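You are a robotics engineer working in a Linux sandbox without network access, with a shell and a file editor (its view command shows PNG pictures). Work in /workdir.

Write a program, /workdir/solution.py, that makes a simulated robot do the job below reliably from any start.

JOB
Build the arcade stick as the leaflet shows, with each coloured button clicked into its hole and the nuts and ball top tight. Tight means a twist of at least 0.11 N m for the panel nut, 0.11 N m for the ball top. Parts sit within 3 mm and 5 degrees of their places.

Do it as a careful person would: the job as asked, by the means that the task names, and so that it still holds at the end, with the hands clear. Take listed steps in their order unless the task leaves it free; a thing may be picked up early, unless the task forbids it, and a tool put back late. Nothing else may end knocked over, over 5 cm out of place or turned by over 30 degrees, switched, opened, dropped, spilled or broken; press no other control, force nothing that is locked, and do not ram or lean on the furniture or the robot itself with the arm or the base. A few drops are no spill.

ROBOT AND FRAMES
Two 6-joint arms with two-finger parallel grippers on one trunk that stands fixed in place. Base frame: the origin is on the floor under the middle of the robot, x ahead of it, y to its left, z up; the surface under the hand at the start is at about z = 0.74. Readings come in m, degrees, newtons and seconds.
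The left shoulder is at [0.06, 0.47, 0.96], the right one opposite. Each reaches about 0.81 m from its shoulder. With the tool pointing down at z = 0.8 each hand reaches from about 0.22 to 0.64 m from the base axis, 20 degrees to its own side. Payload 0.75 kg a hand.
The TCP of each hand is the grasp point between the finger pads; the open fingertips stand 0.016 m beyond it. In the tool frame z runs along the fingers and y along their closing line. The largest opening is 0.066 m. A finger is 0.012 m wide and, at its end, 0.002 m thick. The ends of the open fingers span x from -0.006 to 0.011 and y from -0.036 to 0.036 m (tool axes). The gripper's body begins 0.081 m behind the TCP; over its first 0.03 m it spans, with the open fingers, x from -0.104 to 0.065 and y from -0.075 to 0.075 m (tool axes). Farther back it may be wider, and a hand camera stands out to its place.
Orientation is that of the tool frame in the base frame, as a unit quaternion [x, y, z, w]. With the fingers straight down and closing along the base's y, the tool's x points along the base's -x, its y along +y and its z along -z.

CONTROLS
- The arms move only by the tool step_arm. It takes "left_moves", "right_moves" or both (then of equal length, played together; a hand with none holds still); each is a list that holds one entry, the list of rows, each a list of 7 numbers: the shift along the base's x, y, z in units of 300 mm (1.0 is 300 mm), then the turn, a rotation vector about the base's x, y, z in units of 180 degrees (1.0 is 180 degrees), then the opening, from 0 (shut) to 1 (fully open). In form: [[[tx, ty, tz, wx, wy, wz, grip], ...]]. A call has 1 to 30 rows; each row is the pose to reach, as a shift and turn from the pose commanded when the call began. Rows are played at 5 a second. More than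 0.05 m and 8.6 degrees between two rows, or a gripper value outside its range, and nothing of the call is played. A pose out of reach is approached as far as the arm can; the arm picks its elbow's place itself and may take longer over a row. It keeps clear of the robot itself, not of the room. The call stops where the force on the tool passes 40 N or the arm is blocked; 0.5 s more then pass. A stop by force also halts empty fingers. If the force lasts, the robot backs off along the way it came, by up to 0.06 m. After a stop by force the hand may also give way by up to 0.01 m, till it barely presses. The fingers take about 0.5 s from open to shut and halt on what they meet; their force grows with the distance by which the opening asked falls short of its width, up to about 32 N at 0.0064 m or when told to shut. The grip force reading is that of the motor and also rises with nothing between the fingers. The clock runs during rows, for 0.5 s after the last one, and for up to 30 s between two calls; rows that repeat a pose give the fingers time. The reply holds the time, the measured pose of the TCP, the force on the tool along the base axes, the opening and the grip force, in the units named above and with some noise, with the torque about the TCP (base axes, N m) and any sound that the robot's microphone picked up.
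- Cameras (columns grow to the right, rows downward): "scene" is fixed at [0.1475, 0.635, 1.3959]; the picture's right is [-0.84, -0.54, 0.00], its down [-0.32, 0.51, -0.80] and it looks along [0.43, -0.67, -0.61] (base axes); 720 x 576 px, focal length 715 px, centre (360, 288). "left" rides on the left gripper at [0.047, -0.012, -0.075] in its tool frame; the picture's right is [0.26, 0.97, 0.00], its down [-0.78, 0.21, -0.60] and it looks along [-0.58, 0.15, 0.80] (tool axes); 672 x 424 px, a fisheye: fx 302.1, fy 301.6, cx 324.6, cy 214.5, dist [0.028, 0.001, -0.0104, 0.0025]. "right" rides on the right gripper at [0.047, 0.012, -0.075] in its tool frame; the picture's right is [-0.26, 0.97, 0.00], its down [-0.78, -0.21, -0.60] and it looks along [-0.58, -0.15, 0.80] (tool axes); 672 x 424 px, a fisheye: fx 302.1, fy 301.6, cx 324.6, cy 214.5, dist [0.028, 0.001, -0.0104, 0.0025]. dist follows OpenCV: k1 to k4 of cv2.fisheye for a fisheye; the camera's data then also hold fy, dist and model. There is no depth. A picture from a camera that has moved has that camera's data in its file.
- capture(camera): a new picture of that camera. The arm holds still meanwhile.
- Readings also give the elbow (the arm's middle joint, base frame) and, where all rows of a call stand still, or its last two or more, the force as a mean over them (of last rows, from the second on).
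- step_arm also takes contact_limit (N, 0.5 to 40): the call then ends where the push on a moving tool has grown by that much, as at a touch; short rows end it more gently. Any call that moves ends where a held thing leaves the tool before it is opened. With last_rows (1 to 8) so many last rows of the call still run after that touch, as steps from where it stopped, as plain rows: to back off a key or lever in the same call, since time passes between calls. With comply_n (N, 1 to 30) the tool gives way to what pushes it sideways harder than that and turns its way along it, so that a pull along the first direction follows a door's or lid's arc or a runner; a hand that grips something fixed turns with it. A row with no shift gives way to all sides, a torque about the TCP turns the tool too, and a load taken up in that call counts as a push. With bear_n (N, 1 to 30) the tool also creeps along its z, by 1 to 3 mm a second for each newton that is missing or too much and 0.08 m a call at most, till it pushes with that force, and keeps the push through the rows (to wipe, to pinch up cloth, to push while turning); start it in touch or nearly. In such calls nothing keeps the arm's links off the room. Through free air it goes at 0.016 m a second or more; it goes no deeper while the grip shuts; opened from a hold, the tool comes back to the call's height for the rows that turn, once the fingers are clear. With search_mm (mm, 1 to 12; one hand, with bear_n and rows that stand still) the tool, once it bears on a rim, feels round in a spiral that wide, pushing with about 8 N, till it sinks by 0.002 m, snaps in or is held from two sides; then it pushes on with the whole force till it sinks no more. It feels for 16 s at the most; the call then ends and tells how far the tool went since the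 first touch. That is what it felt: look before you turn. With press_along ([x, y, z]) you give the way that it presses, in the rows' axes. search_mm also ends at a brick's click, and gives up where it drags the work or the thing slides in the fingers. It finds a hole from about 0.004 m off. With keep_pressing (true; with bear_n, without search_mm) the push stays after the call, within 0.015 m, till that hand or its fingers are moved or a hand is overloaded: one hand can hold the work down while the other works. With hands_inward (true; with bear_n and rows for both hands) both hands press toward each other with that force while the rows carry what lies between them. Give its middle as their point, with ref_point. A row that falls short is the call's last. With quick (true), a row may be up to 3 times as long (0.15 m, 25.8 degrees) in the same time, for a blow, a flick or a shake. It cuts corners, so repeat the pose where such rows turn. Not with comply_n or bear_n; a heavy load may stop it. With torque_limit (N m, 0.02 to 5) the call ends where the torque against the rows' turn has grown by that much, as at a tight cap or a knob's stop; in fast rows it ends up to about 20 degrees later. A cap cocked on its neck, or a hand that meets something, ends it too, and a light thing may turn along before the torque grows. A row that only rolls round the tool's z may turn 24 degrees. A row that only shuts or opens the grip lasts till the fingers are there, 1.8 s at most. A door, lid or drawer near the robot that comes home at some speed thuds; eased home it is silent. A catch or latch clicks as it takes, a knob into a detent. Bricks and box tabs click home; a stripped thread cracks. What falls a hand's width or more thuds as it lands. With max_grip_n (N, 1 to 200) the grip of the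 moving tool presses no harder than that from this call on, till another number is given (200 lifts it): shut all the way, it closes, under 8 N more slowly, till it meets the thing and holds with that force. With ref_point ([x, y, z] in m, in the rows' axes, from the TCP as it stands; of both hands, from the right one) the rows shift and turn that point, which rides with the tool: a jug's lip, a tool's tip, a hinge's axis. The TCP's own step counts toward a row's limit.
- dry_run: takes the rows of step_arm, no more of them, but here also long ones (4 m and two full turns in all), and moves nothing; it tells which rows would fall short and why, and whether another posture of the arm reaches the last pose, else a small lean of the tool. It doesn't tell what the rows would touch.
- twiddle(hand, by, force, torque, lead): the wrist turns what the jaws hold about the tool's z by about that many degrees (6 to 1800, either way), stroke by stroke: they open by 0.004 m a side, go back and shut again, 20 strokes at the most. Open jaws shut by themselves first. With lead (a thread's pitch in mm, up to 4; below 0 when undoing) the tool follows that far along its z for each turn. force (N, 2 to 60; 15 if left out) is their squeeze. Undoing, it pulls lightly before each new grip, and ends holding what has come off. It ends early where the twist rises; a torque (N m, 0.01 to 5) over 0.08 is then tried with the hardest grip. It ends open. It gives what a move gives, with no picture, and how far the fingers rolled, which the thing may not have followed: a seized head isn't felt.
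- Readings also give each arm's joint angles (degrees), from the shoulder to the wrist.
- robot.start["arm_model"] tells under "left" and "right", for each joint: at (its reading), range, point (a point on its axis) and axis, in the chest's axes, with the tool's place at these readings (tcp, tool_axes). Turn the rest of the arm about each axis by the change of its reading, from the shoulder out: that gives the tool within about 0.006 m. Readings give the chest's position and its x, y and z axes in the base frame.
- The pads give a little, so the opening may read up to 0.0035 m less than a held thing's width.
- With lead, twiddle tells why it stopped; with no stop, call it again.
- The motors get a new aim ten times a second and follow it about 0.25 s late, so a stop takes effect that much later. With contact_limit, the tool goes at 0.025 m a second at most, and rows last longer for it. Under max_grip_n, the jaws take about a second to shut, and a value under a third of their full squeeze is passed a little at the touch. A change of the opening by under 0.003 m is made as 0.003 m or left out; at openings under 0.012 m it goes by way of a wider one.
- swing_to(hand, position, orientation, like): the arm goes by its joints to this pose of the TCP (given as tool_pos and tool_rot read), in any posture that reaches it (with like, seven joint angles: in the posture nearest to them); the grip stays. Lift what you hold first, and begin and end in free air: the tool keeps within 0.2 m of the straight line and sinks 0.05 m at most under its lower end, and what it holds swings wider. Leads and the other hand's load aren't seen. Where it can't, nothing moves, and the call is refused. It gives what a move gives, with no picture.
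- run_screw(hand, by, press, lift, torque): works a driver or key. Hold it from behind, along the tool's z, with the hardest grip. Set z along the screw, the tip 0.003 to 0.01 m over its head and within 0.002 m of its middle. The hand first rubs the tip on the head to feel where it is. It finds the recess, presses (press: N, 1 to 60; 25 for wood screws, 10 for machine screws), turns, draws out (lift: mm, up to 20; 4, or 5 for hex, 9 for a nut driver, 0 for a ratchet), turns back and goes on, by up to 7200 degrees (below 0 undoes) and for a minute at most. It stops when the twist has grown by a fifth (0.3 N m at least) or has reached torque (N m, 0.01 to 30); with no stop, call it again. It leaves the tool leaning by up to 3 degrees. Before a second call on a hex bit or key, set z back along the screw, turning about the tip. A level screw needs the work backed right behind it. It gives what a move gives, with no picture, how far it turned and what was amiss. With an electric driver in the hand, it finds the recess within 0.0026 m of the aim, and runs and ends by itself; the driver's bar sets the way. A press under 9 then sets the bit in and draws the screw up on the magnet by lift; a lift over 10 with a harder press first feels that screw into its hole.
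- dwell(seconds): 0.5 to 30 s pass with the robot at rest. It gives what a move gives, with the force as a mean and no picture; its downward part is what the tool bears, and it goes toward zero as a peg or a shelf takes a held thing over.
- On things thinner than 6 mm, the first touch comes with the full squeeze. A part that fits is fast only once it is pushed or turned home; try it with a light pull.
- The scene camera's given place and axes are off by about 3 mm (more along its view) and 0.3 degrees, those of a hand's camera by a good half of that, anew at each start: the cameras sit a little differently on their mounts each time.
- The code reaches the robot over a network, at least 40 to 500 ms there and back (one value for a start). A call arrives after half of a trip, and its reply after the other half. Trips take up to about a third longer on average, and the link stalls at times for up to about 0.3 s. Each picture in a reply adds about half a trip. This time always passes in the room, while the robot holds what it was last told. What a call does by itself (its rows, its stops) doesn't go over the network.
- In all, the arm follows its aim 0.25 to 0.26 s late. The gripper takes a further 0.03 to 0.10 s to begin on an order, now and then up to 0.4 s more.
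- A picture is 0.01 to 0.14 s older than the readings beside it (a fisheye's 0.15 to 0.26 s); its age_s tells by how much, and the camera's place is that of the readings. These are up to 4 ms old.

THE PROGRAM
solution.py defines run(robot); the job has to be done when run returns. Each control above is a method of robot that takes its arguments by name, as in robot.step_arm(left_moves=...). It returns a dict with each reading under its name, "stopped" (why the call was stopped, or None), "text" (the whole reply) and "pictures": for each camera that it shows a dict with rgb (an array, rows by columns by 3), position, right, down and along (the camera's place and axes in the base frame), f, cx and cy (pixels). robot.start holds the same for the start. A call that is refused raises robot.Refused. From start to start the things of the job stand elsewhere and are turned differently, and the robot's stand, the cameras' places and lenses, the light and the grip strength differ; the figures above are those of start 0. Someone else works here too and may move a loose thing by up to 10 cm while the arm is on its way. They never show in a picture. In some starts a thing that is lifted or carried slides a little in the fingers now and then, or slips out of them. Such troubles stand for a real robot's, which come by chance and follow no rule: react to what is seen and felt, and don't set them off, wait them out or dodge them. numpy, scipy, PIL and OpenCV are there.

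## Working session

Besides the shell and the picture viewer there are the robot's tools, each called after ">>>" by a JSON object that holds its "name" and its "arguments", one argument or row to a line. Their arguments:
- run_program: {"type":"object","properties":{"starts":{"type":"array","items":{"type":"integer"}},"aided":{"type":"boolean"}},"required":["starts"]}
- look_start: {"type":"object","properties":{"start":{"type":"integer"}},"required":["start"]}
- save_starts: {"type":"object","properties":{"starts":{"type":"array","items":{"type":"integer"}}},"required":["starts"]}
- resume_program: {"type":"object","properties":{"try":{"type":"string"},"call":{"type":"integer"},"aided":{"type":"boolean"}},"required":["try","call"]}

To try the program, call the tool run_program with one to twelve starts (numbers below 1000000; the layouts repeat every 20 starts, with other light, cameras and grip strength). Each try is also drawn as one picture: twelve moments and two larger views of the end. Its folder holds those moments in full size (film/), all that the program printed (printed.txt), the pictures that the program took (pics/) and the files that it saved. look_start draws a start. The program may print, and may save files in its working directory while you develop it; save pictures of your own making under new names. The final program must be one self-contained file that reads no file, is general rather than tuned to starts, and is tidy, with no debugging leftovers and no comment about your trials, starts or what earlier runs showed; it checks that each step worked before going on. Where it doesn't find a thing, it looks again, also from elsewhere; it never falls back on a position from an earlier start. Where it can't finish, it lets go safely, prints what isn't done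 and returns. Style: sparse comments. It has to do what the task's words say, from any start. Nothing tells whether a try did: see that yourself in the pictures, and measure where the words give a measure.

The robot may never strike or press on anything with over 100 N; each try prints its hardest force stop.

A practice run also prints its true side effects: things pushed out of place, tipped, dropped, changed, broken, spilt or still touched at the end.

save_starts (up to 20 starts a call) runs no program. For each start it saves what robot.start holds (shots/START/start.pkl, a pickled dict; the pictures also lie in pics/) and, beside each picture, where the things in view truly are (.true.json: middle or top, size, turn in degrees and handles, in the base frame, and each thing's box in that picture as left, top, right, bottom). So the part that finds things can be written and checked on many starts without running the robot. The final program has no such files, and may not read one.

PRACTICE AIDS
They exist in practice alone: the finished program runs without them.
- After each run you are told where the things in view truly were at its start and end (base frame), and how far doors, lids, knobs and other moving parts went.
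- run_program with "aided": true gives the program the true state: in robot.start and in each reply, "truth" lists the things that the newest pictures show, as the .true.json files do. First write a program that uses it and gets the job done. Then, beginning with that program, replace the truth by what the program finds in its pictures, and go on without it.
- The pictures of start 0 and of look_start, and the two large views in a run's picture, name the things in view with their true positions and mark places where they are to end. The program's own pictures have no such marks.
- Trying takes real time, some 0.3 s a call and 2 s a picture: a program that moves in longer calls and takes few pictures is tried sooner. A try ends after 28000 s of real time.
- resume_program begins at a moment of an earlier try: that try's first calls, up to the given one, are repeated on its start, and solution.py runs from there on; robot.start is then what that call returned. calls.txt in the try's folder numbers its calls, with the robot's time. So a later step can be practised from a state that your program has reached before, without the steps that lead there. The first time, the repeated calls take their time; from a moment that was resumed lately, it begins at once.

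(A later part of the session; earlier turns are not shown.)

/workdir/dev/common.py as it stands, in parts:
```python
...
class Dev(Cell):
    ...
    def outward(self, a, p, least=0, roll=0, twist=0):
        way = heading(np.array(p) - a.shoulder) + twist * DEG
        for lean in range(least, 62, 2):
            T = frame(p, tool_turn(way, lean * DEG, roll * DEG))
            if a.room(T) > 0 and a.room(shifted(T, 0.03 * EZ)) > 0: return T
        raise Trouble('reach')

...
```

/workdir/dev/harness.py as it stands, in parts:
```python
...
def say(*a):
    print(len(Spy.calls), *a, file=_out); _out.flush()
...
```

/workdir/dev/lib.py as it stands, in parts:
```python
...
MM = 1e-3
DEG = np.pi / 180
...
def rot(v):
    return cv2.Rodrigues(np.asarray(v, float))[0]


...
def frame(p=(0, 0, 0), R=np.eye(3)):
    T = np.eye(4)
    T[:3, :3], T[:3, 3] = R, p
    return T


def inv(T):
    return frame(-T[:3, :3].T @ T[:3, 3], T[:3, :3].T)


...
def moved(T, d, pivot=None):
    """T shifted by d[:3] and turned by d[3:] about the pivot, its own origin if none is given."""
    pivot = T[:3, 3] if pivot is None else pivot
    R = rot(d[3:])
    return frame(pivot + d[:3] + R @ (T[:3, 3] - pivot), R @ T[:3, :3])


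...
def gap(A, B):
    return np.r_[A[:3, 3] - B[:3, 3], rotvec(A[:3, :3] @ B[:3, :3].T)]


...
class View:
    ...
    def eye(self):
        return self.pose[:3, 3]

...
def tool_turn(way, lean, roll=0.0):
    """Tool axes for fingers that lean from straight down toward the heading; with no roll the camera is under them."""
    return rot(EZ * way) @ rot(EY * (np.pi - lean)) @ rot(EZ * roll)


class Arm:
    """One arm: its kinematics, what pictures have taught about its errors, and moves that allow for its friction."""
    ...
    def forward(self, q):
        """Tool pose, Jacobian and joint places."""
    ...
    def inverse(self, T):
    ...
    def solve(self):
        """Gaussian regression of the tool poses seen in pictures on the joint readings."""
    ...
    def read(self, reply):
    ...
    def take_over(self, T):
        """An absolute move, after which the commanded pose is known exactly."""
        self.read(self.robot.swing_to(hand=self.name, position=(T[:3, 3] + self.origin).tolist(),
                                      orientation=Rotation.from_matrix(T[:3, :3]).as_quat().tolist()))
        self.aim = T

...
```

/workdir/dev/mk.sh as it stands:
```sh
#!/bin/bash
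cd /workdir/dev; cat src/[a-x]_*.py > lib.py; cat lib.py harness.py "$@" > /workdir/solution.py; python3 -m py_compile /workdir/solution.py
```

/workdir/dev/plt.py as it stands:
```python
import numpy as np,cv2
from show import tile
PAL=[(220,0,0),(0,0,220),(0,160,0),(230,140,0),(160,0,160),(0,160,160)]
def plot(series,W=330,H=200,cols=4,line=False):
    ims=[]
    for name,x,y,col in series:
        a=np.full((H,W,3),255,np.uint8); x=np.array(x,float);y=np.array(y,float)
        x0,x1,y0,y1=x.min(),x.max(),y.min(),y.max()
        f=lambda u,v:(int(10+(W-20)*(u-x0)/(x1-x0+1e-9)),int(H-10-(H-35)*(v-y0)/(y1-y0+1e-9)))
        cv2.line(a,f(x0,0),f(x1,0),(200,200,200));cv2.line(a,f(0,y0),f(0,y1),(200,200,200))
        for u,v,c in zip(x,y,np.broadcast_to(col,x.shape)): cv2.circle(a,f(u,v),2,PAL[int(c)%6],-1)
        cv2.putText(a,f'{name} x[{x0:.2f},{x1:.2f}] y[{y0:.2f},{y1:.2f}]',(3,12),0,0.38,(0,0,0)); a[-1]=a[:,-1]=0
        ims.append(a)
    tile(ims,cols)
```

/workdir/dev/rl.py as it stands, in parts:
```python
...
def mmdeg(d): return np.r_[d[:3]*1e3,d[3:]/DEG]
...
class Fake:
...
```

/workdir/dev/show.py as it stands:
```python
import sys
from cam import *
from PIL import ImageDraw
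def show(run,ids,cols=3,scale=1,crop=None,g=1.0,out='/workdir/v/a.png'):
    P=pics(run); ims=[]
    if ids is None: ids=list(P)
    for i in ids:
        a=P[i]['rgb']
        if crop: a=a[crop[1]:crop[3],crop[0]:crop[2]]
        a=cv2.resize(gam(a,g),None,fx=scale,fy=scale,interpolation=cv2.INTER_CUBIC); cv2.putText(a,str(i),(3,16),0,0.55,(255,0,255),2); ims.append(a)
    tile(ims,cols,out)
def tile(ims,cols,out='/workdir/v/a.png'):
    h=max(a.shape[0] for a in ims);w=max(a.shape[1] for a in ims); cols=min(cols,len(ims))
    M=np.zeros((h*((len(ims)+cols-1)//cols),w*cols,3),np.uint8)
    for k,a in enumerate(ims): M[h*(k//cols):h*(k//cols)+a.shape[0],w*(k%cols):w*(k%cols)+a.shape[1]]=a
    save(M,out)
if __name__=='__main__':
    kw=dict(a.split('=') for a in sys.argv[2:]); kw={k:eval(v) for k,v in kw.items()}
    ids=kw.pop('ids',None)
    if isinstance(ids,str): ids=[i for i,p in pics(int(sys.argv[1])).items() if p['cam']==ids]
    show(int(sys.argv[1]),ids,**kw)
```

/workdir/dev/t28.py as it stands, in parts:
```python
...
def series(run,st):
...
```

```bash
cd /workdir/dev; cat > t31.py <<'E'
from t28 import *
S=[s for s in series(11,2) if s['h']=='right' and s['name']=='step_arm'][2:]
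a=Arm(Fake(2),'right',np.zeros(3))
np.set_printoptions(precision=2,suppress=True,linewidth=250)
for k,s in enumerate(S[:64]):
    A=a.forward(s['aim'])[0]; M=a.forward(s['q'])[0]
    if k==0: A0=A; M0=M; print(A,M)
    print(k,'aim',mmdeg(gap(A,A0)),'meas',mmdeg(gap(M,M0)),'e',(s['aim']-s['q'])/DEG,'quat',Rotation.from_matrix(A[:3,:3]).as_quat()*100)
E
python3 t31.py
```

```text
[[-0.66 -0.67  0.33  0.53]
 [-0.6   0.74  0.3  -0.04]
 [-0.45  0.   -0.89  0.9 ]
 [ 0.    0.    0.    1.  ]] [[-0.67 -0.68  0.31  0.53]
 [-0.61  0.74  0.28 -0.04]
 [-0.42  0.   -0.91  0.88]
 [ 0.    0.    0.    1.  ]]
0 aim [0. 0. 0. 0. 0. 0.] meas [0. 0. 0. 0. 0. 0.] e [-0.07 -1.3  -0.3  -0.18 -0.45  0.2 ] quat [-35.15  90.73   8.38  21.52]
1 aim [ 0.    0.    0.    0.03  0.03 -0.09] meas [ 0.09 -0.    0.2   0.01 -0.02 -0.  ] e [-0.06 -1.28 -0.29 -0.18 -0.45  0.3 ] quat [-35.07  90.76   8.4   21.51]
2 aim [ 0.    0.    0.    0.07  0.06 -0.18] meas [ 1.5   0.81  0.4   0.38 -0.36 -0.26] e [-0.05 -1.32 -0.34 -0.09  0.13  0.11] quat [-34.99  90.79   8.42  21.5 ]
3 aim [ 0.    0.    0.    0.1   0.09 -0.27] meas [ 1.46  0.47  0.3   0.28 -0.36 -0.26] e [-0.05 -1.31 -0.36 -0.01  0.07  0.18] quat [-34.91  90.82   8.44  21.49]
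4 aim [ 0.    0.    0.    0.13  0.12 -0.36] meas [ 1.47  0.38  0.3   0.27 -0.35 -0.27] e [-0.04 -1.3  -0.37 -0.01  0.06  0.29] quat [-34.83  90.85   8.45  21.49]
5 aim [ 0.    0.    0.    0.17  0.15 -0.45] meas [ 1.38  0.39  0.3   0.32 -0.29 -0.45] e [-0.05 -1.29 -0.38 -0.    0.05  0.18] quat [-34.75  90.88   8.47  21.48]
6 aim [ 0.    0.    0.    0.2   0.18 -0.54] meas [ 1.48  0.29  0.39  0.32 -0.3  -0.45] e [-0.04 -1.28 -0.38  0.    0.05  0.28] quat [-34.67  90.91   8.49  21.47]
7 aim [ 0.    0.    0.    0.23  0.21 -0.63] meas [ 1.49  0.28  0.39  0.35 -0.27 -0.5 ] e [-0.04 -1.28 -0.38 -0.02  0.05  0.34] quat [-34.59  90.94   8.51  21.46]
8 aim [ 0.    0.    0.    0.27  0.24 -0.71] meas [ 1.49  0.28  0.49  0.35 -0.28 -0.5 ] e [-0.04 -1.27 -0.38 -0.02  0.04  0.44] quat [-34.52  90.97   8.53  21.46]
9 aim [ 0.    0.    0.    0.3   0.27 -0.8 ] meas [ 1.5   0.19  0.68  0.35 -0.28 -0.51] e [-0.03 -1.25 -0.38 -0.01  0.03  0.54] quat [-34.44  91.     8.55  21.45]
10 aim [ 0.    0.    0.    0.33  0.3  -0.89] meas [ 1.5   0.2   0.69  0.44 -0.2  -0.76] e [-0.03 -1.25 -0.39 -0.01  0.03  0.36] quat [-34.36  91.03   8.57  21.44]
11 aim [ 0.    0.    0.    0.36  0.33 -0.98] meas [ 1.59  0.2   0.69  0.45 -0.21 -0.76] e [-0.02 -1.25 -0.38 -0.01  0.04  0.47] quat [-34.28  91.06   8.59  21.43]
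12 aim [ 0.    0.    0.    0.33  0.3  -0.89] meas [ 1.62  0.12  0.68  0.46 -0.23 -0.77] e [-0.02 -1.23 -0.43 -0.01  0.09  0.37] quat [-34.36  91.03   8.57  21.44]
13 aim [ 0.    0.    0.    0.3   0.27 -0.8 ] meas [ 1.62  0.12  0.68  0.46 -0.23 -0.77] e [-0.02 -1.23 -0.43 -0.01  0.09  0.27] quat [-34.44  91.     8.55  21.45]
14 aim [ 0.    0.    0.    0.27  0.24 -0.71] meas [ 1.09 -0.29 -0.3   0.39 -0.11 -0.83] e [-0.02 -1.21 -0.62 -0.01  0.13  0.09] quat [-34.52  90.97   8.53  21.46]
15 aim [ 0.    0.    0.    0.23  0.21 -0.63] meas [ 0.6  -1.29 -0.7   0.11  0.05 -0.83] e [-0.01 -1.2  -0.63  0.1  -0.19 -0.03] quat [-34.59  90.94   8.51  21.46]
16 aim [ 0.    0.    0.    0.2   0.18 -0.54] meas [ 0.6  -1.28 -0.51  0.09  0.03 -0.8 ] e [-0.02 -1.18 -0.63  0.11 -0.2  -0.1 ] quat [-34.67  90.91   8.49  21.47]
17 aim [ 0.    0.    0.    0.17  0.15 -0.45] meas [ 0.69 -1.19 -0.41  0.11  0.01 -0.8 ] e [-0.02 -1.19 -0.61  0.11 -0.18 -0.2 ] quat [-34.75  90.88   8.47  21.48]
18 aim [ 0.    0.    0.    0.13  0.12 -0.36] meas [ 0.71 -1.17 -0.21  0.11  0.01 -0.8 ] e [-0.02 -1.19 -0.57  0.11 -0.23 -0.3 ] quat [-34.83  90.85   8.45  21.49]
19 aim [ 0.    0.    0.    0.1   0.09 -0.27] meas [ 0.88 -1.   -0.19  0.14  0.   -0.81] e [-0.01 -1.23 -0.5   0.09 -0.23 -0.4 ] quat [-34.91  90.82   8.44  21.49]
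20 aim [ 0.    0.    0.    0.07  0.06 -0.18] meas [ 1.09 -1.   -0.    0.05 -0.17 -0.54] e [-0.02 -1.21 -0.51  0.17 -0.17 -0.22] quat [-34.99  90.79   8.42  21.5 ]
21 aim [ 0.    0.    0.    0.03  0.03 -0.09] meas [ 1.38 -0.81  0.29  0.1  -0.28 -0.52] e [-0.03 -1.2  -0.5   0.21 -0.08 -0.32] quat [-35.07  90.76   8.4   21.51]
22 aim [ 0.  0.  0.  0. -0.  0.] meas [ 1.4  -0.8   0.3   0.09 -0.29 -0.52] e [-0.03 -1.2  -0.51  0.22 -0.06 -0.42] quat [-35.15  90.73   8.38  21.52]
23 aim [ 0.   -0.    0.   -0.03 -0.03  0.09] meas [ 1.4  -0.8   0.3   0.09 -0.29 -0.52] e [-0.03 -1.2  -0.51  0.22 -0.06 -0.52] quat [-35.23  90.7    8.36  21.52]
24 aim [ 0.   -0.    0.   -0.07 -0.06  0.18] meas [ 1.39 -0.8   0.29  0.13 -0.33 -0.52] e [-0.03 -1.16 -0.59  0.22  0.03 -0.62] quat [-35.31  90.67   8.34  21.53]
25 aim [ 0.   -0.    0.   -0.1  -0.09  0.27] meas [ 0.61 -1.28  0.58 -0.21 -0.23 -0.07] e [-0.04 -1.13 -0.51  0.19 -0.38 -0.23] quat [-35.39  90.63   8.32  21.54]
26 aim [ 0.   -0.    0.   -0.13 -0.12  0.36] meas [ 0.74 -1.16  0.89 -0.2  -0.27 -0.05] e [-0.04 -1.14 -0.45  0.21 -0.4  -0.32] quat [-35.47  90.6    8.3   21.55]
27 aim [ 0.   -0.    0.   -0.17 -0.15  0.45] meas [ 0.83 -1.07  1.09 -0.18 -0.29 -0.05] e [-0.04 -1.13 -0.43  0.2  -0.39 -0.42] quat [-35.55  90.57   8.29  21.55]
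28 aim [ 0.   -0.    0.   -0.2  -0.18  0.54] meas [ 0.94 -0.96  1.29 -0.16 -0.31 -0.05] e [-0.04 -1.15 -0.37  0.2  -0.42 -0.52] quat [-35.62  90.54   8.27  21.56]
29 aim [ 0.94 -0.96  1.41 -0.17 -0.29  0.04] meas [ 1.02 -0.87  1.89 -0.18 -0.3   0.03] e [-0.08 -1.29 -0.23 -0.13 -0.53  0.15] quat [-35.24  90.67   8.17  21.69]
30 aim [ 1.04 -0.75 20.85  0.13 -0.33 -0.02] meas [ 2.11 -0.99 17.78  0.04 -0.47 -0.21] e [-0.05 -1.42 -0.68  0.09  0.08 -0.06] quat [-35.13  90.66   8.38  21.82]
31 aim [ 1.25  0.08  2.97  0.23 -0.29 -0.02] meas [ 2.13  0.22  2.2   0.43 -0.57 -0.23] e [-0.06 -1.25 -0.63 -0.02  0.17 -0.07] quat [-35.11  90.66   8.47  21.82]
32 aim [ 1.02 -0.12  2.81  0.16 -0.21 -0.02] meas [ 1.73 -0.08  2.08  0.37 -0.43 -0.24] e [-0.05 -1.23 -0.64 -0.08  0.12 -0.05] quat [-35.12  90.68   8.44  21.74]
33 aim [ 0.79 -0.33  2.65  0.1  -0.14 -0.02] meas [ 1.13 -1.08  1.59  0.08 -0.21 -0.26] e [-0.04 -1.24 -0.63 -0.01 -0.15 -0.08] quat [-35.13  90.7    8.41  21.66]
34 aim [ 0.56 -0.54  2.5   0.03 -0.07 -0.02] meas [ 1.31 -0.99  1.99  0.12 -0.25 -0.26] e [-0.03 -1.22 -0.59 -0.   -0.04 -0.08] quat [-35.13  90.72   8.38  21.58]
35 aim [ 0.33 -0.75  2.34 -0.04  0.01 -0.02] meas [ 1.03 -0.88  2.08  0.11 -0.23 -0.24] e [-0.06 -1.2  -0.62 -0.01  0.04 -0.08] quat [-35.14  90.74   8.35  21.5 ]
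36 aim [ 0.1  -0.96  2.18 -0.11  0.08 -0.02] meas [ 1.04 -0.97  2.08  0.1  -0.22 -0.25] e [-0.05 -1.19 -0.63 -0.01  0.13 -0.08] quat [-35.15  90.76   8.32  21.42]
37 aim [-0.13 -1.17  2.03 -0.17  0.16 -0.02] meas [ 1.03 -1.27  2.08 -0.03 -0.25 -0.2 ] e [-0.06 -1.19 -0.61  0.1   0.15 -0.06] quat [-35.16  90.77   8.29  21.34]
38 aim [-0.36 -1.39  1.87 -0.24  0.23 -0.02] meas [ 1.03 -1.27  2.08 -0.03 -0.25 -0.2 ] e [-0.06 -1.19 -0.61  0.1   0.25 -0.06] quat [-35.16  90.79   8.25  21.26]
39 aim [-0.59 -1.6   1.72 -0.31  0.3  -0.02] meas [ 1.04 -1.36  2.08 -0.04 -0.24 -0.21] e [-0.05 -1.18 -0.62  0.1   0.34 -0.06] quat [-35.17  90.81   8.22  21.18]
40 aim [-0.82 -1.81  1.56 -0.38  0.38 -0.02] meas [ 0.03 -2.48  2.88 -0.43  0.18 -0.23] e [-0.04 -1.18 -0.3   0.1  -0.46 -0.07] quat [-35.18  90.83   8.19  21.1 ]
41 aim [-1.06 -2.02  1.41 -0.44  0.45 -0.02] meas [ 0.12 -2.38  3.08 -0.41  0.15 -0.21] e [-0.04 -1.18 -0.28  0.11 -0.35 -0.06] quat [-35.18  90.85   8.16  21.02]
42 aim [-1.29 -2.23  1.26 -0.51  0.52 -0.02] meas [ 0.12 -2.38  3.08 -0.41  0.15 -0.21] e [-0.04 -1.18 -0.28  0.11 -0.25 -0.06] quat [-35.19  90.87   8.13  20.94]
43 aim [-1.52 -2.44  1.1  -0.58  0.6  -0.02] meas [ 0.2  -2.29  3.18 -0.39  0.13 -0.21] e [-0.04 -1.18 -0.26  0.11 -0.13 -0.06] quat [-35.2   90.89   8.1   20.87]
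44 aim [-1.29 -2.23  1.26 -0.51  0.52 -0.02] meas [ 0.2  -2.3   3.08 -0.39  0.13 -0.21] e [-0.04 -1.19 -0.26  0.11 -0.23 -0.06] quat [-35.19  90.87   8.13  20.94]
45 aim [-1.06 -2.02  1.41 -0.44  0.45 -0.02] meas [ 0.21 -2.39  3.08 -0.4   0.14 -0.22] e [-0.04 -1.18 -0.27  0.11 -0.34 -0.06] quat [-35.18  90.85   8.16  21.02]
46 aim [-0.82 -1.81  1.56 -0.38  0.38 -0.02] meas [ 0.32 -2.38  3.07 -0.37  0.11 -0.22] e [-0.03 -1.18 -0.3   0.11 -0.37 -0.05] quat [-35.18  90.83   8.19  21.1 ]
47 aim [-0.59 -1.6   1.72 -0.31  0.3  -0.02] meas [ 0.3  -2.3   3.18 -0.38  0.12 -0.22] e [-0.04 -1.19 -0.25  0.11 -0.52 -0.06] quat [-35.17  90.81   8.22  21.18]
48 aim [-0.36 -1.39  1.87 -0.24  0.23 -0.02] meas [ 0.95 -1.75  1.68 -0.09 -0.2  -0.22] e [-0.03 -1.16 -0.72  0.11  0.25 -0.06] quat [-35.16  90.79   8.25  21.26]
49 aim [-0.13 -1.17  2.03 -0.17  0.16 -0.02] meas [ 0.95 -1.75  1.68 -0.09 -0.2  -0.22] e [-0.03 -1.16 -0.72  0.11  0.15 -0.06] quat [-35.16  90.77   8.29  21.34]
50 aim [ 0.1  -0.96  2.18 -0.11  0.08 -0.02] meas [ 0.95 -1.75  1.78 -0.08 -0.21 -0.22] e [-0.03 -1.15 -0.72  0.11  0.05 -0.06] quat [-35.15  90.76   8.32  21.42]
51 aim [ 0.33 -0.75  2.34 -0.04  0.01 -0.02] meas [ 1.41 -1.48  3.08 -0.03 -0.26 -0.23] e [-0.02 -1.17 -0.46  0.11 -0.22 -0.05] quat [-35.14  90.74   8.35  21.5 ]
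52 aim [ 0.56 -0.54  2.5   0.03 -0.07 -0.02] meas [ 1.53 -1.37  3.38  0.   -0.26 -0.26] e [-0.02 -1.17 -0.4   0.1  -0.35 -0.08] quat [-35.13  90.72   8.38  21.58]
53 aim [ 0.79 -0.33  2.65  0.1  -0.14 -0.02] meas [ 1.69 -1.31  3.59  0.01 -0.28 -0.26] e [-0.02 -1.19 -0.33  0.1  -0.49 -0.08] quat [-35.13  90.7    8.41  21.66]
54 aim [ 1.02 -0.12  2.81  0.16 -0.21 -0.02] meas [ 2.99 -0.3   4.09  0.34 -0.62 -0.27] e [-0.   -1.24 -0.27  0.08 -0.12 -0.07] quat [-35.12  90.68   8.44  21.74]
55 aim [ 1.25  0.08  2.97  0.23 -0.29 -0.02] meas [ 2.87 -0.31  3.99  0.34 -0.62 -0.27] e [-0.01 -1.22 -0.33  0.08 -0.19 -0.07] quat [-35.11  90.66   8.47  21.82]
56 aim [ 1.48  0.29  3.13  0.3  -0.36 -0.02] meas [ 2.88 -0.41  3.99  0.33 -0.61 -0.27] e [-0.   -1.22 -0.33  0.08 -0.3  -0.07] quat [-35.1   90.64   8.5   21.89]
57 aim [ 1.71  0.5   3.29  0.37 -0.44 -0.02] meas [ 2.86 -0.42  4.01  0.33 -0.62 -0.27] e [-0.   -1.2  -0.35  0.08 -0.38 -0.07] quat [-35.1   90.62   8.53  21.97]
58 aim [ 1.94  0.71  3.45  0.43 -0.51 -0.02] meas [ 2.95 -0.33  4.11  0.35 -0.64 -0.27] e [-0.   -1.21 -0.33  0.08 -0.47 -0.07] quat [-35.09  90.6    8.56  22.05]
59 aim [ 2.16  0.92  3.61  0.5  -0.58 -0.02] meas [ 3.9   0.42  5.09  0.65 -0.96 -0.27] e [ 0.01 -1.14 -0.4   0.08 -0.13 -0.06] quat [-35.08  90.58   8.59  22.13]
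60 aim [ 2.39  1.13  3.77  0.57 -0.66 -0.02] meas [ 3.9   0.42  4.99  0.65 -0.96 -0.27] e [ 0.01 -1.15 -0.4   0.08 -0.22 -0.06] quat [-35.07  90.57   8.62  22.21]
61 aim [ 3.18  0.38  6.25  0.55 -0.74 -0.11] meas [ 3.49  0.11  4.9   0.53 -0.85 -0.26] e [-0.07 -1.27 -0.61  0.01 -0.1  -0.02] quat [-35.01  90.58   8.57  22.28]
62 aim [ 0.34 -0.73 21.88  0.04 -0.13  0.04] meas [ 1.8  -1.19 20.69  0.1  -0.35 -0.27] e [-0.01 -1.23 -0.71  0.07  0.09 -0.14] quat [-35.18  90.69   8.38  21.63]
63 aim [ 0.69  0.07  1.82  0.06 -0.13  0.1 ] meas [ 1.31 -0.97  0.68 -0.08 -0.09  0.14] e [ 0.03 -1.37 -0.35 -0.15 -0.45  0.34] quat [-35.23  90.67   8.41  21.63]
```

```bash
cd /workdir/dev; sed -i 's/for k,s in enumerate(S\[:64\]):/for k,s in list(enumerate(S))[125:190]:/; s/if k==0: A0=A; M0=M; print(A,M)/if k==125: A0=A; M0=M/; s/,.quat.,Rotation.*$/,"A-M",mmdeg(gap(A,M)))/' t31.py; python3 t31.py
```

```text
125 aim [0. 0. 0. 0. 0. 0.] meas [0. 0. 0. 0. 0. 0.] e [ 0.03 -1.33 -0.47 -0.12 -0.13  0.13] A-M [ 2.85  2.63 18.15  1.25 -1.47 -0.06]
126 aim [-1.46  0.47 16.6  -0.19  0.06 -0.04] meas [-0.77  0.92 15.91 -0.19  0.03  0.04] e [ 0.05 -1.43 -0.43 -0.14 -0.05  0.22] A-M [ 2.16  2.18 18.84  1.25 -1.43 -0.13]
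127 aim [-1.12  0.9  -2.92 -0.15  0.05 -0.06] meas [-1.99  0.4  -3.39 -0.25 -0.09  0.05] e [-0.03 -1.1  -1.01  0.04  0.22  0.14] A-M [ 3.71  3.13 18.62  1.35 -1.33 -0.16]
128 aim [-1.57  0.49 -3.93 -0.25  0.16 -0.06] meas [-1.92  0.47 -3.09 -0.24 -0.1   0.05] e [-0.03 -1.1  -0.8   0.04  0.17  0.14] A-M [ 3.19  2.65 17.31  1.24 -1.21 -0.16]
129 aim [-2.02  0.08 -4.94 -0.35  0.27 -0.06] meas [-1.71  0.58 -2.99 -0.2  -0.17  0.05] e [-0.02 -1.09 -0.67  0.05  0.26  0.14] A-M [ 2.53  2.13 16.2   1.09 -1.03 -0.16]
130 aim [-2.47 -0.33 -5.94 -0.45  0.38 -0.06] meas [-3.37 -0.49 -3.31 -0.61  0.27  0.09] e [-0.06 -1.05 -0.48  0.05 -0.42  0.15] A-M [ 3.75  2.79 15.51  1.41 -1.36 -0.2 ]
131 aim [-2.92 -0.74 -6.95 -0.55  0.49 -0.06] meas [-3.18 -0.49 -3.11 -0.59  0.24  0.08] e [-0.04 -1.05 -0.31  0.05 -0.41  0.15] A-M [ 3.11  2.38 14.31  1.28 -1.22 -0.19]
132 aim [-3.37 -1.16 -7.95 -0.65  0.6  -0.06] meas [-2.68 -0.28 -3.5  -0.47  0.09  0.08] e [-0.03 -1.06 -0.27  0.06 -0.09  0.17] A-M [ 2.15  1.76 13.7   1.06 -0.96 -0.19]
133 aim [-3.83 -1.58 -8.95 -0.76  0.71 -0.06] meas [-3.57 -1.18 -6.1  -0.63  0.28  0.07] e [-0.02 -1.07 -0.54  0.06  0.08  0.16] A-M [ 2.59  2.23 15.3   1.12 -1.04 -0.18]
134 aim [-4.28 -1.99 -9.95 -0.86  0.82 -0.06] meas [-4.4  -1.8  -5.99 -0.89  0.57  0.07] e [-0.03 -1.08 -0.23  0.05 -0.45  0.16] A-M [ 2.96  2.44 14.19  1.28 -1.22 -0.18]
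135 aim [ -4.74  -2.41 -10.95  -0.96   0.93  -0.06] meas [-4.27 -1.68 -5.89 -0.83  0.53  0.07] e [-0.03 -1.07 -0.11  0.04 -0.36  0.16] A-M [ 2.38  1.9  13.09  1.12 -1.07 -0.18]
136 aim [ -5.2   -2.84 -11.94  -1.06   1.04  -0.06] meas [-5.15 -2.37 -8.7  -0.94  0.63  0.08] e [-0.04 -1.05 -0.49  0.05  0.01  0.15] A-M [ 2.79  2.16 14.9   1.13 -1.06 -0.19]
137 aim [ -5.67  -3.26 -12.94  -1.16   1.15  -0.06] meas [-4.95 -2.17 -8.9  -0.84  0.55  0.08] e [-0.04 -1.05 -0.44  0.03  0.22  0.15] A-M [ 2.13  1.54 14.11  0.93 -0.87 -0.18]
138 aim [ -6.13  -3.69 -13.93  -1.26   1.26  -0.06] meas [-5.56 -2.78 -9.49 -1.04  0.76  0.06] e [-0.03 -1.07 -0.27  0.04 -0.06  0.14] A-M [ 2.28  1.72 13.7   1.02 -0.97 -0.17]
139 aim [ -6.6   -4.11 -14.92  -1.36   1.37  -0.06] meas [ -6.29  -3.5  -11.7   -1.16   0.91   0.06] e [-0.03 -1.08 -0.49  0.03  0.13  0.14] A-M [ 2.54  2.02 14.92  1.04 -1.   -0.17]
140 aim [ -6.13  -3.69 -13.93  -1.26   1.26  -0.06] meas [ -6.29  -3.5  -11.7   -1.16   0.91   0.06] e [-0.03 -1.08 -0.64  0.03  0.13  0.14] A-M [ 3.01  2.45 15.91  1.14 -1.11 -0.17]
141 aim [ -5.67  -3.26 -12.94  -1.16   1.15  -0.06] meas [ -6.5   -3.61 -10.6   -1.27   1.     0.07] e [-0.04 -1.06 -0.57  0.05 -0.26  0.14] A-M [ 3.68  2.98 15.81  1.35 -1.32 -0.18]
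142 aim [ -5.2   -2.84 -11.94  -1.06   1.04  -0.06] meas [-6.08 -3.19 -8.89 -1.23  0.98  0.06] e [-0.04 -1.08 -0.36  0.03 -0.56  0.14] A-M [ 3.72  2.99 15.09  1.41 -1.41 -0.17]
143 aim [ -4.74  -2.41 -10.95  -0.96   0.93  -0.06] meas [-4.14 -1.36 -6.8  -0.71  0.37  0.09] e [-0.05 -1.05 -0.37  0.05  0.08  0.15] A-M [ 2.24  1.57 14.    0.99 -0.91 -0.2 ]
144 aim [-4.28 -1.99 -9.95 -0.86  0.82 -0.06] meas [-4.27 -1.38 -6.9  -0.71  0.39  0.09] e [-0.05 -1.04 -0.57  0.04  0.1   0.15] A-M [ 2.83  2.02 15.1   1.09 -1.04 -0.2 ]
145 aim [-3.83 -1.58 -8.95 -0.76  0.71 -0.06] meas [-4.9  -2.11 -7.39 -0.93  0.63  0.08] e [-0.04 -1.07 -0.67  0.04 -0.25  0.15] A-M [ 3.92  3.16 16.59  1.42 -1.39 -0.19]
146 aim [-3.37 -1.16 -7.95 -0.65  0.6  -0.06] meas [-3.36 -0.78 -3.19 -0.69  0.34  0.08] e [-0.04 -1.07 -0.09  0.06 -0.59  0.16] A-M [ 2.84  2.25 13.39  1.28 -1.21 -0.19]
147 aim [-2.92 -0.74 -6.95 -0.55  0.49 -0.06] meas [-3.17  0.02 -2.89 -0.4   0.32  0.03] e [-0.03 -1.08 -0.23 -0.14 -0.39  0.15] A-M [ 3.1   1.87 14.1   1.09 -1.3  -0.14]
148 aim [-2.47 -0.33 -5.94 -0.45  0.38 -0.06] meas [-3.17  0.02 -2.89 -0.4   0.32  0.03] e [-0.03 -1.08 -0.38 -0.14 -0.39  0.15] A-M [ 3.55  2.28 15.1   1.19 -1.41 -0.14]
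149 aim [-2.02  0.08 -4.94 -0.35  0.27 -0.06] meas [-1.95  1.24 -1.6  -0.07 -0.11  0.14] e [-0.03 -1.06 -0.47 -0.15  0.07  0.28] A-M [ 2.78  1.47 14.81  0.97 -1.09 -0.25]
150 aim [-1.57  0.49 -3.93 -0.25  0.16 -0.06] meas [-2.37  0.71 -1.9  -0.25  0.05  0.11] e [-0.04 -1.08 -0.58 -0.09 -0.19  0.22] A-M [ 3.64  2.41 16.12  1.25 -1.36 -0.22]
151 aim [-1.12  0.9  -2.92 -0.15  0.05 -0.06] meas [-1.77  1.01 -0.39 -0.2  -0.03  0.1 ] e [-0.03 -1.09 -0.43 -0.08 -0.38  0.22] A-M [ 3.49  2.52 15.62  1.3  -1.39 -0.21]
152 aim [-0.68  1.31 -1.91 -0.05 -0.06 -0.06] meas [-0.38  2.31  1.12  0.17 -0.45  0.11] e [-0.03 -1.09 -0.45 -0.08  0.05  0.23] A-M [ 2.54  1.63 15.13  1.03 -1.08 -0.22]
153 aim [-0.24  1.71 -0.9   0.06 -0.17 -0.06] meas [-0.49  2.29  1.01  0.14 -0.44  0.12] e [-0.04 -1.1  -0.6  -0.06  0.03  0.23] A-M [ 3.1   2.05 16.24  1.16 -1.2  -0.23]
154 aim [ 0.2   2.11  0.12  0.16 -0.28 -0.06] meas [-0.54  2.14  2.21  0.07 -0.36  0.12] e [-0.03 -1.07 -0.53 -0.06 -0.32  0.23] A-M [ 3.59  2.61 16.06  1.34 -1.39 -0.23]
155 aim [ 0.64  2.52  1.13  0.26 -0.39 -0.06] meas [ 0.13  2.42  3.91  0.17 -0.46  0.1 ] e [-0.01 -1.06 -0.41 -0.07 -0.46  0.24] A-M [ 3.36  2.73 15.37  1.34 -1.4  -0.21]
156 aim [ 1.07  2.91  2.15  0.36 -0.5  -0.06] meas [ 0.95  3.44  4.7   0.43 -0.75  0.12] e [-0.02 -1.07 -0.51 -0.06 -0.11  0.25] A-M [ 2.97  2.11 15.59  1.18 -1.22 -0.23]
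157 aim [ 1.42  3.53  5.17  0.39 -0.72  0.08] meas [ 0.54  3.03  4.5   0.34 -0.58  0.11] e [ 0.03 -1.16 -0.86 -0.2  -0.05  0.17] A-M [ 3.73  3.13 18.81  1.31 -1.6  -0.09]
158 aim [-0.77  0.84 16.89 -0.16  0.05 -0.08] meas [-1.09  0.82 15.8  -0.28  0.12 -0.24] e [-0.02 -1.27 -0.75  0.03 -0.03 -0.15] A-M [ 3.16  2.65 19.23  1.35 -1.54  0.11]
159 aim [-0.27  1.46 -2.55 -0.04 -0.02  0.01] meas [-0.46  0.93 -3.8  -0.36  0.03 -0.22] e [-0.04 -1.47 -0.37  0.27 -0.33 -0.3 ] A-M [ 3.03  3.16 19.4   1.56 -1.51  0.18]
160 aim [-0.43  1.32 -4.79 -0.18  0.13  0.01] meas [-1.16  1.03 -5.31 -0.3   0.13 -0.22] e [-0.06 -1.26 -0.67  0.14 -0.07 -0.29] A-M [ 3.58  2.92 18.67  1.36 -1.47  0.18]
161 aim [-0.6   1.17 -7.03 -0.31  0.28  0.01] meas [-1.08  1.32 -5.1  -0.19  0.13 -0.23] e [-0.05 -1.07 -0.64  0.06 -0.03 -0.28] A-M [ 3.33  2.47 16.23  1.12 -1.33  0.19]
162 aim [-0.77  1.01 -9.26 -0.45  0.43  0.01] meas [-0.77  1.02 -5.49 -0.26 -0.03 -0.21] e [-0.06 -0.84 -0.79  0.23  0.16 -0.3 ] A-M [ 2.85  2.62 14.37  1.06 -1.02  0.17]
163 aim [ -0.94   0.85 -11.5   -0.58   0.57   0.01] meas [-1.49  0.3  -5.79 -0.49  0.22 -0.22] e [-0.05 -0.64 -0.75  0.23 -0.21 -0.3 ] A-M [ 3.39  3.18 12.44  1.15 -1.12  0.18]
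164 aim [ -1.13   0.68 -13.74  -0.72   0.72   0.01] meas [-1.27  0.52 -5.6  -0.46  0.18 -0.21] e [-0.06 -0.48 -0.65  0.24 -0.22 -0.3 ] A-M [ 2.99  2.79 10.01  0.99 -0.93  0.17]
165 aim [ -1.31   0.51 -15.97  -0.85   0.87   0.01] meas [-0.58  1.01 -5.5  -0.29  0.   -0.22] e [-0.04 -0.31 -0.66  0.23  0.06 -0.3 ] A-M [ 2.12  2.13  7.68  0.68 -0.61  0.18]
166 aim [ -1.51   0.33 -18.21  -0.99   1.02   0.01] meas [-0.5   1.2  -6.09 -0.26 -0.02 -0.22] e [-0.05 -0.17 -0.67  0.22  0.16 -0.3 ] A-M [ 1.83  1.76  6.03  0.52 -0.44  0.18]
167 aim [ -1.71   0.15 -20.44  -1.12   1.16   0.01] meas [-1.2   1.2  -8.59 -0.26  0.3  -0.29] e [-0.04 -0.15 -0.75  0.02  0.19 -0.32] A-M [ 2.33  1.58  6.3   0.39 -0.6   0.25]
168 aim [ -1.91  -0.04 -22.67  -1.26   1.31   0.01] meas [ -2.49   0.3  -13.39  -0.87   0.68   0.12] e [-0.06 -0.34 -0.75  0.03 -0.11  0.1 ] A-M [ 3.42  2.29  8.86  0.86 -0.84 -0.16]
169 aim [ -2.13  -0.23 -24.91  -1.39   1.46   0.01] meas [ -2.37   0.12 -15.39  -0.97   0.77   0.1 ] e [-0.05 -0.35 -0.71  0.04 -0.07  0.09] A-M [ 3.09  2.27  8.64  0.82 -0.78 -0.14]
170 aim [ -2.34  -0.43 -27.14  -1.53   1.61   0.01] meas [ -1.86   0.63 -15.6   -0.81   0.59   0.11] e [-0.05 -0.17 -0.77  0.04  0.25  0.1 ] A-M [ 2.37  1.57  6.62  0.53 -0.46 -0.15]
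171 aim [ -2.57  -0.64 -29.37  -1.66   1.75   0.01] meas [ -2.65   0.45 -18.29  -0.89   0.95   0.07] e [-0.04 -0.19 -0.79 -0.15  0.17  0.12] A-M [ 2.93  1.54  7.08  0.48 -0.67 -0.11]
172 aim [ -2.34  -0.43 -27.14  -1.53   1.61   0.01] meas [ -3.27   0.03 -18.8   -1.05   1.13   0.08] e [-0.05 -0.41 -0.79 -0.16 -0.05  0.11] A-M [ 3.77  2.16  9.81  0.77 -1.   -0.12]
173 aim [ -2.13  -0.23 -24.91  -1.39   1.46   0.01] meas [ -3.27  -0.36 -18.89  -1.19   1.12   0.12] e [-0.05 -0.61 -0.79 -0.05 -0.14  0.13] A-M [ 3.98  2.76 12.14  1.05 -1.13 -0.16]
174 aim [ -1.91  -0.04 -22.67  -1.26   1.31   0.01] meas [ -3.17  -0.37 -18.89  -1.19   1.11   0.12] e [-0.04 -0.82 -0.78 -0.04 -0.13  0.13] A-M [ 4.11  2.96 14.37  1.18 -1.27 -0.16]
175 aim [ -1.71   0.15 -20.44  -1.12   1.16   0.01] meas [ -2.97  -0.26 -17.29  -1.23   1.17   0.11] e [-0.03 -1.04 -0.41 -0.05 -0.56  0.14] A-M [ 4.11  3.04 15.    1.36 -1.47 -0.15]
176 aim [ -1.51   0.33 -18.21  -0.99   1.02   0.01] meas [ -1.95   0.46 -17.21  -0.95   0.86   0.08] e [-0.02 -1.24 -0.49 -0.04 -0.06  0.12] A-M [ 3.28  2.5  17.15  1.21 -1.31 -0.12]
177 aim [ -1.31   0.51 -15.97  -0.85   0.87   0.01] meas [ -2.48  -0.07 -17.39  -1.13   1.02   0.11] e [-0.02 -1.44 -0.47 -0.03 -0.32  0.14] A-M [ 4.01  3.21 19.56  1.53 -1.62 -0.15]
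178 aim [ -1.13   0.68 -13.74  -0.72   0.72   0.01] meas [ -2.48   0.03 -17.09  -1.07   1.04   0.06] e [-0.02 -1.61 -0.47 -0.07 -0.32  0.11] A-M [ 4.2   3.28 21.5   1.6  -1.78 -0.1 ]
179 aim [ -0.94   0.85 -11.5   -0.58   0.57   0.01] meas [ -2.3    0.3  -17.69  -1.03   0.86   0.1 ] e [-0.05 -1.82 -0.62  0.03 -0.    0.09] A-M [ 4.2   3.18 24.34  1.7  -1.75 -0.14]
180 aim [-0.77  1.01 -9.26 -0.45  0.43  0.01] meas [ -2.48   0.11 -17.49  -1.08   0.91   0.1 ] e [-0.05 -1.98 -0.62  0.03 -0.1   0.09] A-M [ 4.56  3.53 26.38  1.88 -1.95 -0.14]
181 aim [-0.6   1.17 -7.03 -0.31  0.28  0.01] meas [ -2.39   0.   -15.69  -1.15   0.95   0.1 ] e [-0.04 -2.14 -0.34  0.05 -0.51  0.09] A-M [ 4.64  3.8  26.81  2.08 -2.14 -0.14]
182 aim [-0.43  1.32 -4.79 -0.18  0.13  0.01] meas [ -1.3    1.   -14.29  -0.75   0.51   0.11] e [-0.04 -2.19 -0.51  0.06  0.11  0.1 ] A-M [ 3.71  2.95 27.66  1.82 -1.84 -0.15]
183 aim [-0.27  1.46 -2.55 -0.04 -0.02  0.01] meas [ -1.69   0.71 -13.99  -0.81   0.59   0.11] e [-0.05 -2.32 -0.55  0.04 -0.02  0.1 ] A-M [ 4.26  3.38 29.59  2.02 -2.07 -0.15]
184 aim [-0.12  1.6  -0.31  0.09 -0.16  0.01] meas [ -2.07   0.42 -12.81  -0.94   0.74   0.1 ] e [-0.05 -2.47 -0.36  0.04 -0.46  0.09] A-M [ 4.8   3.82 30.65  2.28 -2.37 -0.14]
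185 aim [ 0.03  1.74  1.93  0.23 -0.31  0.01] meas [-0.99  1.11 -8.79 -0.57  0.31  0.1 ] e [-0.03 -2.34 -0.36  0.05 -0.22  0.11] A-M [ 3.87  3.26 28.87  2.04 -2.09 -0.14]
186 aim [ 0.17  1.87  4.18  0.36 -0.46  0.01] meas [-0.62  1.59 -6.48 -0.39  0.11  0.11] e [-0.04 -2.37 -0.31  0.05 -0.17  0.12] A-M [ 3.64  2.92 28.8   2.   -2.04 -0.15]
187 aim [ 0.31  2.    6.42  0.5  -0.61  0.01] meas [-0.57  1.63 -4.51 -0.23  0.04  0.07] e [-0.02 -2.36 -0.37 -0.02 -0.17  0.1 ] A-M [ 3.72  3.   29.08  1.98 -2.12 -0.11]
188 aim [ 0.44  2.12  8.66  0.63 -0.75  0.01] meas [-0.48  1.82 -0.1   0.09 -0.3   0.08] e [-0.03 -2.01 -0.67 -0.03  0.06  0.11] A-M [ 3.76  2.92 26.91  1.79 -1.92 -0.12]
189 aim [-0.22  2.24  1.23  0.33 -0.37  0.21] meas [-0.2   2.11 -0.18  0.24 -0.46  0.08] e [-0.02 -1.37 -0.66  0.11  0.11 -0.12] A-M [ 2.82  2.77 19.57  1.34 -1.38  0.08]
```

```bash
cd /workdir/dev; cat > t32.py <<'E'
from t28 import *
from plt import plot
S=[s for s in series(11,2) if s['h']=='right' and s['name']=='step_arm'][2:]
a=Arm(Fake(2),'right',np.zeros(3))
E=np.array([s['aim']-s['q'] for s in S]); sag=E.mean(0); print(sag/DEG)
out=[];nom=[];meas=[]
for s in S:
    A,J,_=a.forward(s['aim']); Ji=np.linalg.inv(J)
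    dq=s['q']+sag-s['aim']; w=np.linalg.solve(Ji[3:,3:],dq[3:]); out.append(rot(w)@A[:3,:3]); nom.append(A[:3,:3]); meas.append(a.forward(s['q'])[0][:3,:3])
k=np.arange(len(S)); P=[]
for name,f in (('ZYX',lambda R:Rotation.from_matrix(R).as_euler('ZYX',degrees=True)),('rv',lambda R:Rotation.from_matrix(R).as_rotvec(degrees=True))):
    X=np.unwrap(f(np.array(out)),period=360,axis=0); N=np.unwrap(f(np.array(nom)),period=360,axis=0); X+=360*np.round((N-X)/360)
    for c in range(3): P.append((name+str(c),np.r_[k,k],np.r_[N[:,c],X[:,c]],np.r_[k*0+1,k*0]))
plot(P,W=1400,H=200,cols=1)
E
python3 t32.py
```

```text
[-0.01 -1.21 -0.47 -0.   -0.17  0.04]
```

View /workdir/v/a.png

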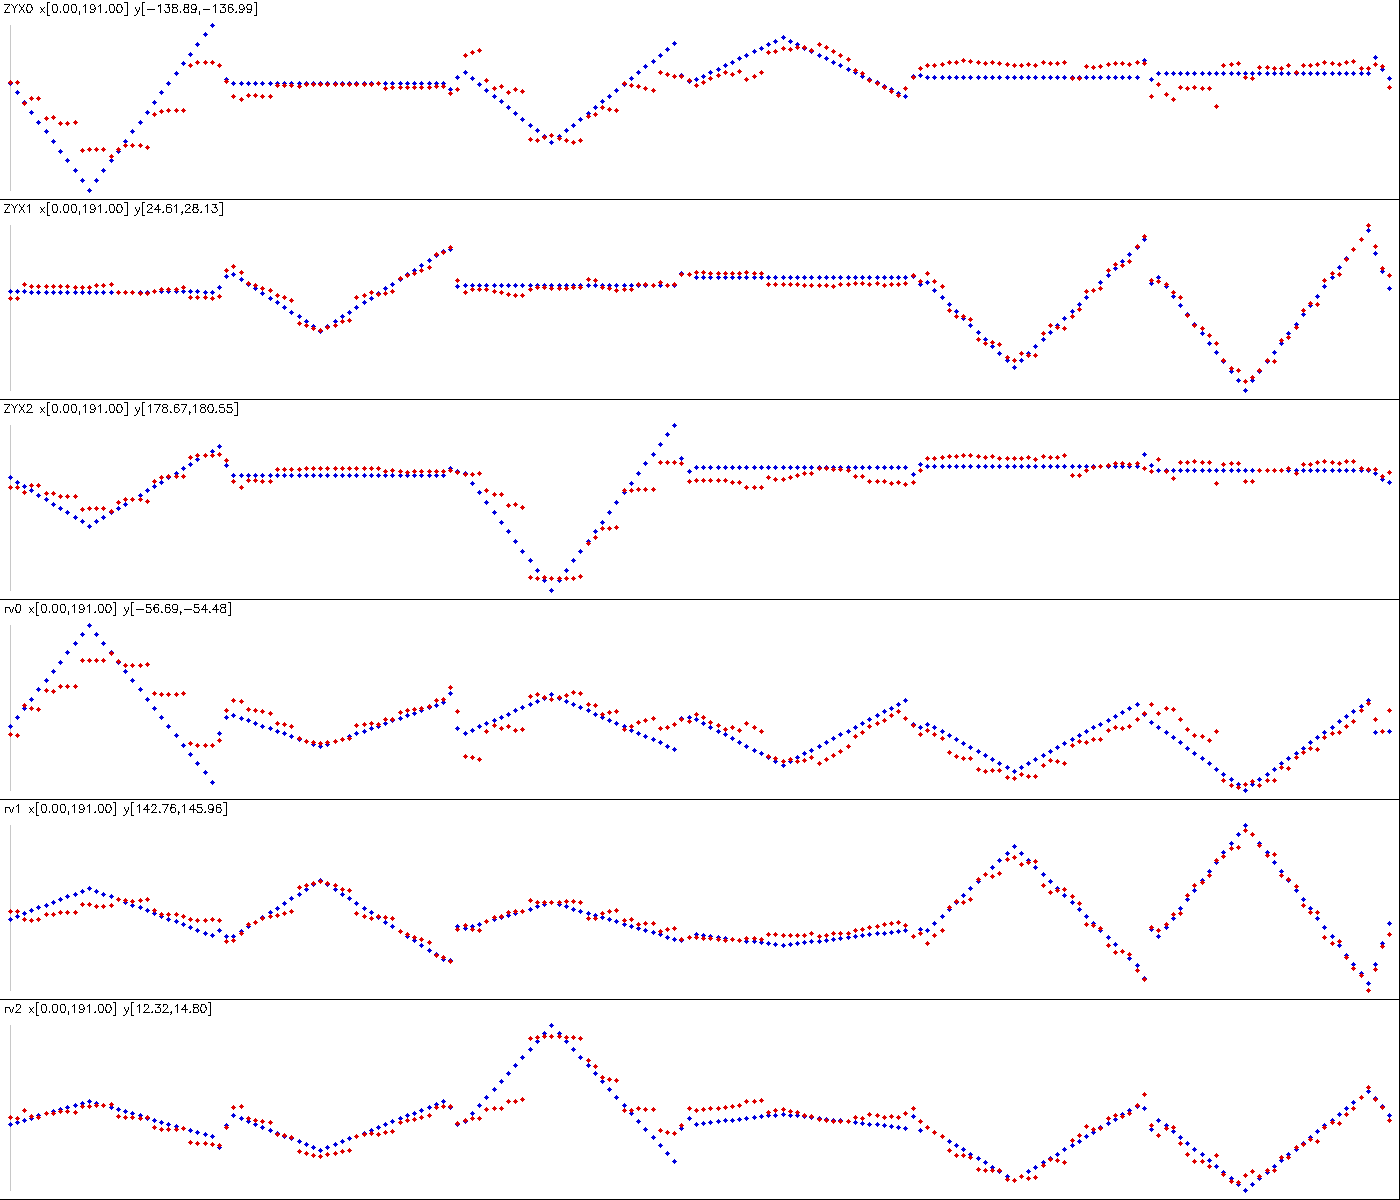

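```bash
cd /workdir/dev; cat > e9.py <<'E'


def run(robot):
    d = Dev(robot); a = d.right; R = d.robot
    def step(v, rows=2):
        m = [float(x) for x in np.r_[v[:3] / .3, v[3:] / np.pi, 1.0]]
        r = R.step_arm(right_moves=[[m] * rows]); a.aim = moved(a.aim, v); a.read(r)
    for name, T in (('vert', frame((-0.05, -0.2, 0.9), tool_turn(0, 0))), ('lean', d.outward(a, (0.03, -0.03, 0.9), 25))):
        a.take_over(T)
        for j, s, n in ((2, -1 * MM, 20), (0, .3 * MM, 14), (1, .3 * MM, 14), (5, .1 * DEG, 14), (4, .1 * DEG, 14), (3, .1 * DEG, 14)):
            A0, M0 = a.aim, a.forward(a.q)[0]
            for k in [1] * n + [-1] * (n // 2 if j != 2 else 0):
                step(np.eye(6)[j] * s * k)
                say('r', name, j, mmdeg(gap(a.aim, A0)), mmdeg(gap(a.forward(a.q)[0], M0)), (a.inverse(a.aim) - a.q) / DEG)
E
./mk.sh common.py e9.py
```

```text
(no output)
```

>>> {"name": "run_program", "arguments": {
  "starts": [2],
  "aided": true
}}

```text
start 2: the program ran to its end; ended at 334 s after 254 calls; force stops 0; side effects: none; picture: runs/012_start2/film.png
truly, at the start (base frame, m): encoder board middle [0.35, 0.08, 0.766], turned -90.0 degrees; joystick unit middle [0.306, -0.05, 0.794], turned 67.0 degrees; top panel middle [0.465, 0.228, 0.765], turned 0.0 degrees; shaft sleeve middle [0.504, -0.152, 0.768], turned -178.0 degrees; dust washer middle [0.333, -0.175, 0.761], turned -90.0 degrees; panel nut middle [0.385, -0.175, 0.756], turned 0.0 degrees; panel nut middle [0.397, -0.241, 0.756], turned -33.0 degrees; panel nut middle [0.439, -0.336, 0.756], turned -9.0 degrees; panel nut middle [0.394, -0.303, 0.756], turned -156.0 degrees; blue arcade button middle [0.554, -0.368, 0.755], turned -128.0 degrees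; red arcade button middle [0.497, -0.358, 0.755], turned -70.0 degrees; yellow arcade button middle [0.511, -0.246, 0.765], turned -90.0 degrees; white arcade button middle [0.563, -0.246, 0.765], turned -90.0 degrees; white arcade button middle [0.459, -0.192, 0.765], turned -90.0 degrees; yellow arcade button middle [0.511, -0.192, 0.765], turned -90.0 degrees; blue arcade button middle [0.563, -0.192, 0.765], turned -90.0 degrees
truly, at the end (base frame, m): encoder board middle [0.35, 0.08, 0.766], turned -90.0 degrees; joystick unit middle [0.306, -0.05, 0.794], turned 67.0 degrees; top panel middle [0.465, 0.228, 0.765], turned 0.0 degrees; shaft sleeve middle [0.504, -0.152, 0.768], turned -178.0 degrees; dust washer middle [0.333, -0.175, 0.761], turned -90.0 degrees; panel nut middle [0.385, -0.175, 0.756], turned 0.0 degrees; panel nut middle [0.397, -0.241, 0.756], turned -33.0 degrees; panel nut middle [0.439, -0.336, 0.756], turned -9.0 degrees; panel nut middle [0.394, -0.303, 0.756], turned -156.0 degrees; blue arcade button middle [0.554, -0.368, 0.755], turned -128.0 degrees; red arcade button middle [0.497, -0.358, 0.755], turned -70.0 degrees; yellow arcade button middle [0.511, -0.246, 0.765], turned -90.0 degrees; white arcade button middle [0.459, -0.192, 0.765], turned -90.0 degrees; yellow arcade button middle [0.511, -0.192, 0.765], turned -90.0 degrees; blue arcade button middle [0.563, -0.192, 0.765], turned -90.0 degrees; red arcade button middle [0.419, -0.391, 0.755], turned -149.0 degrees
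```

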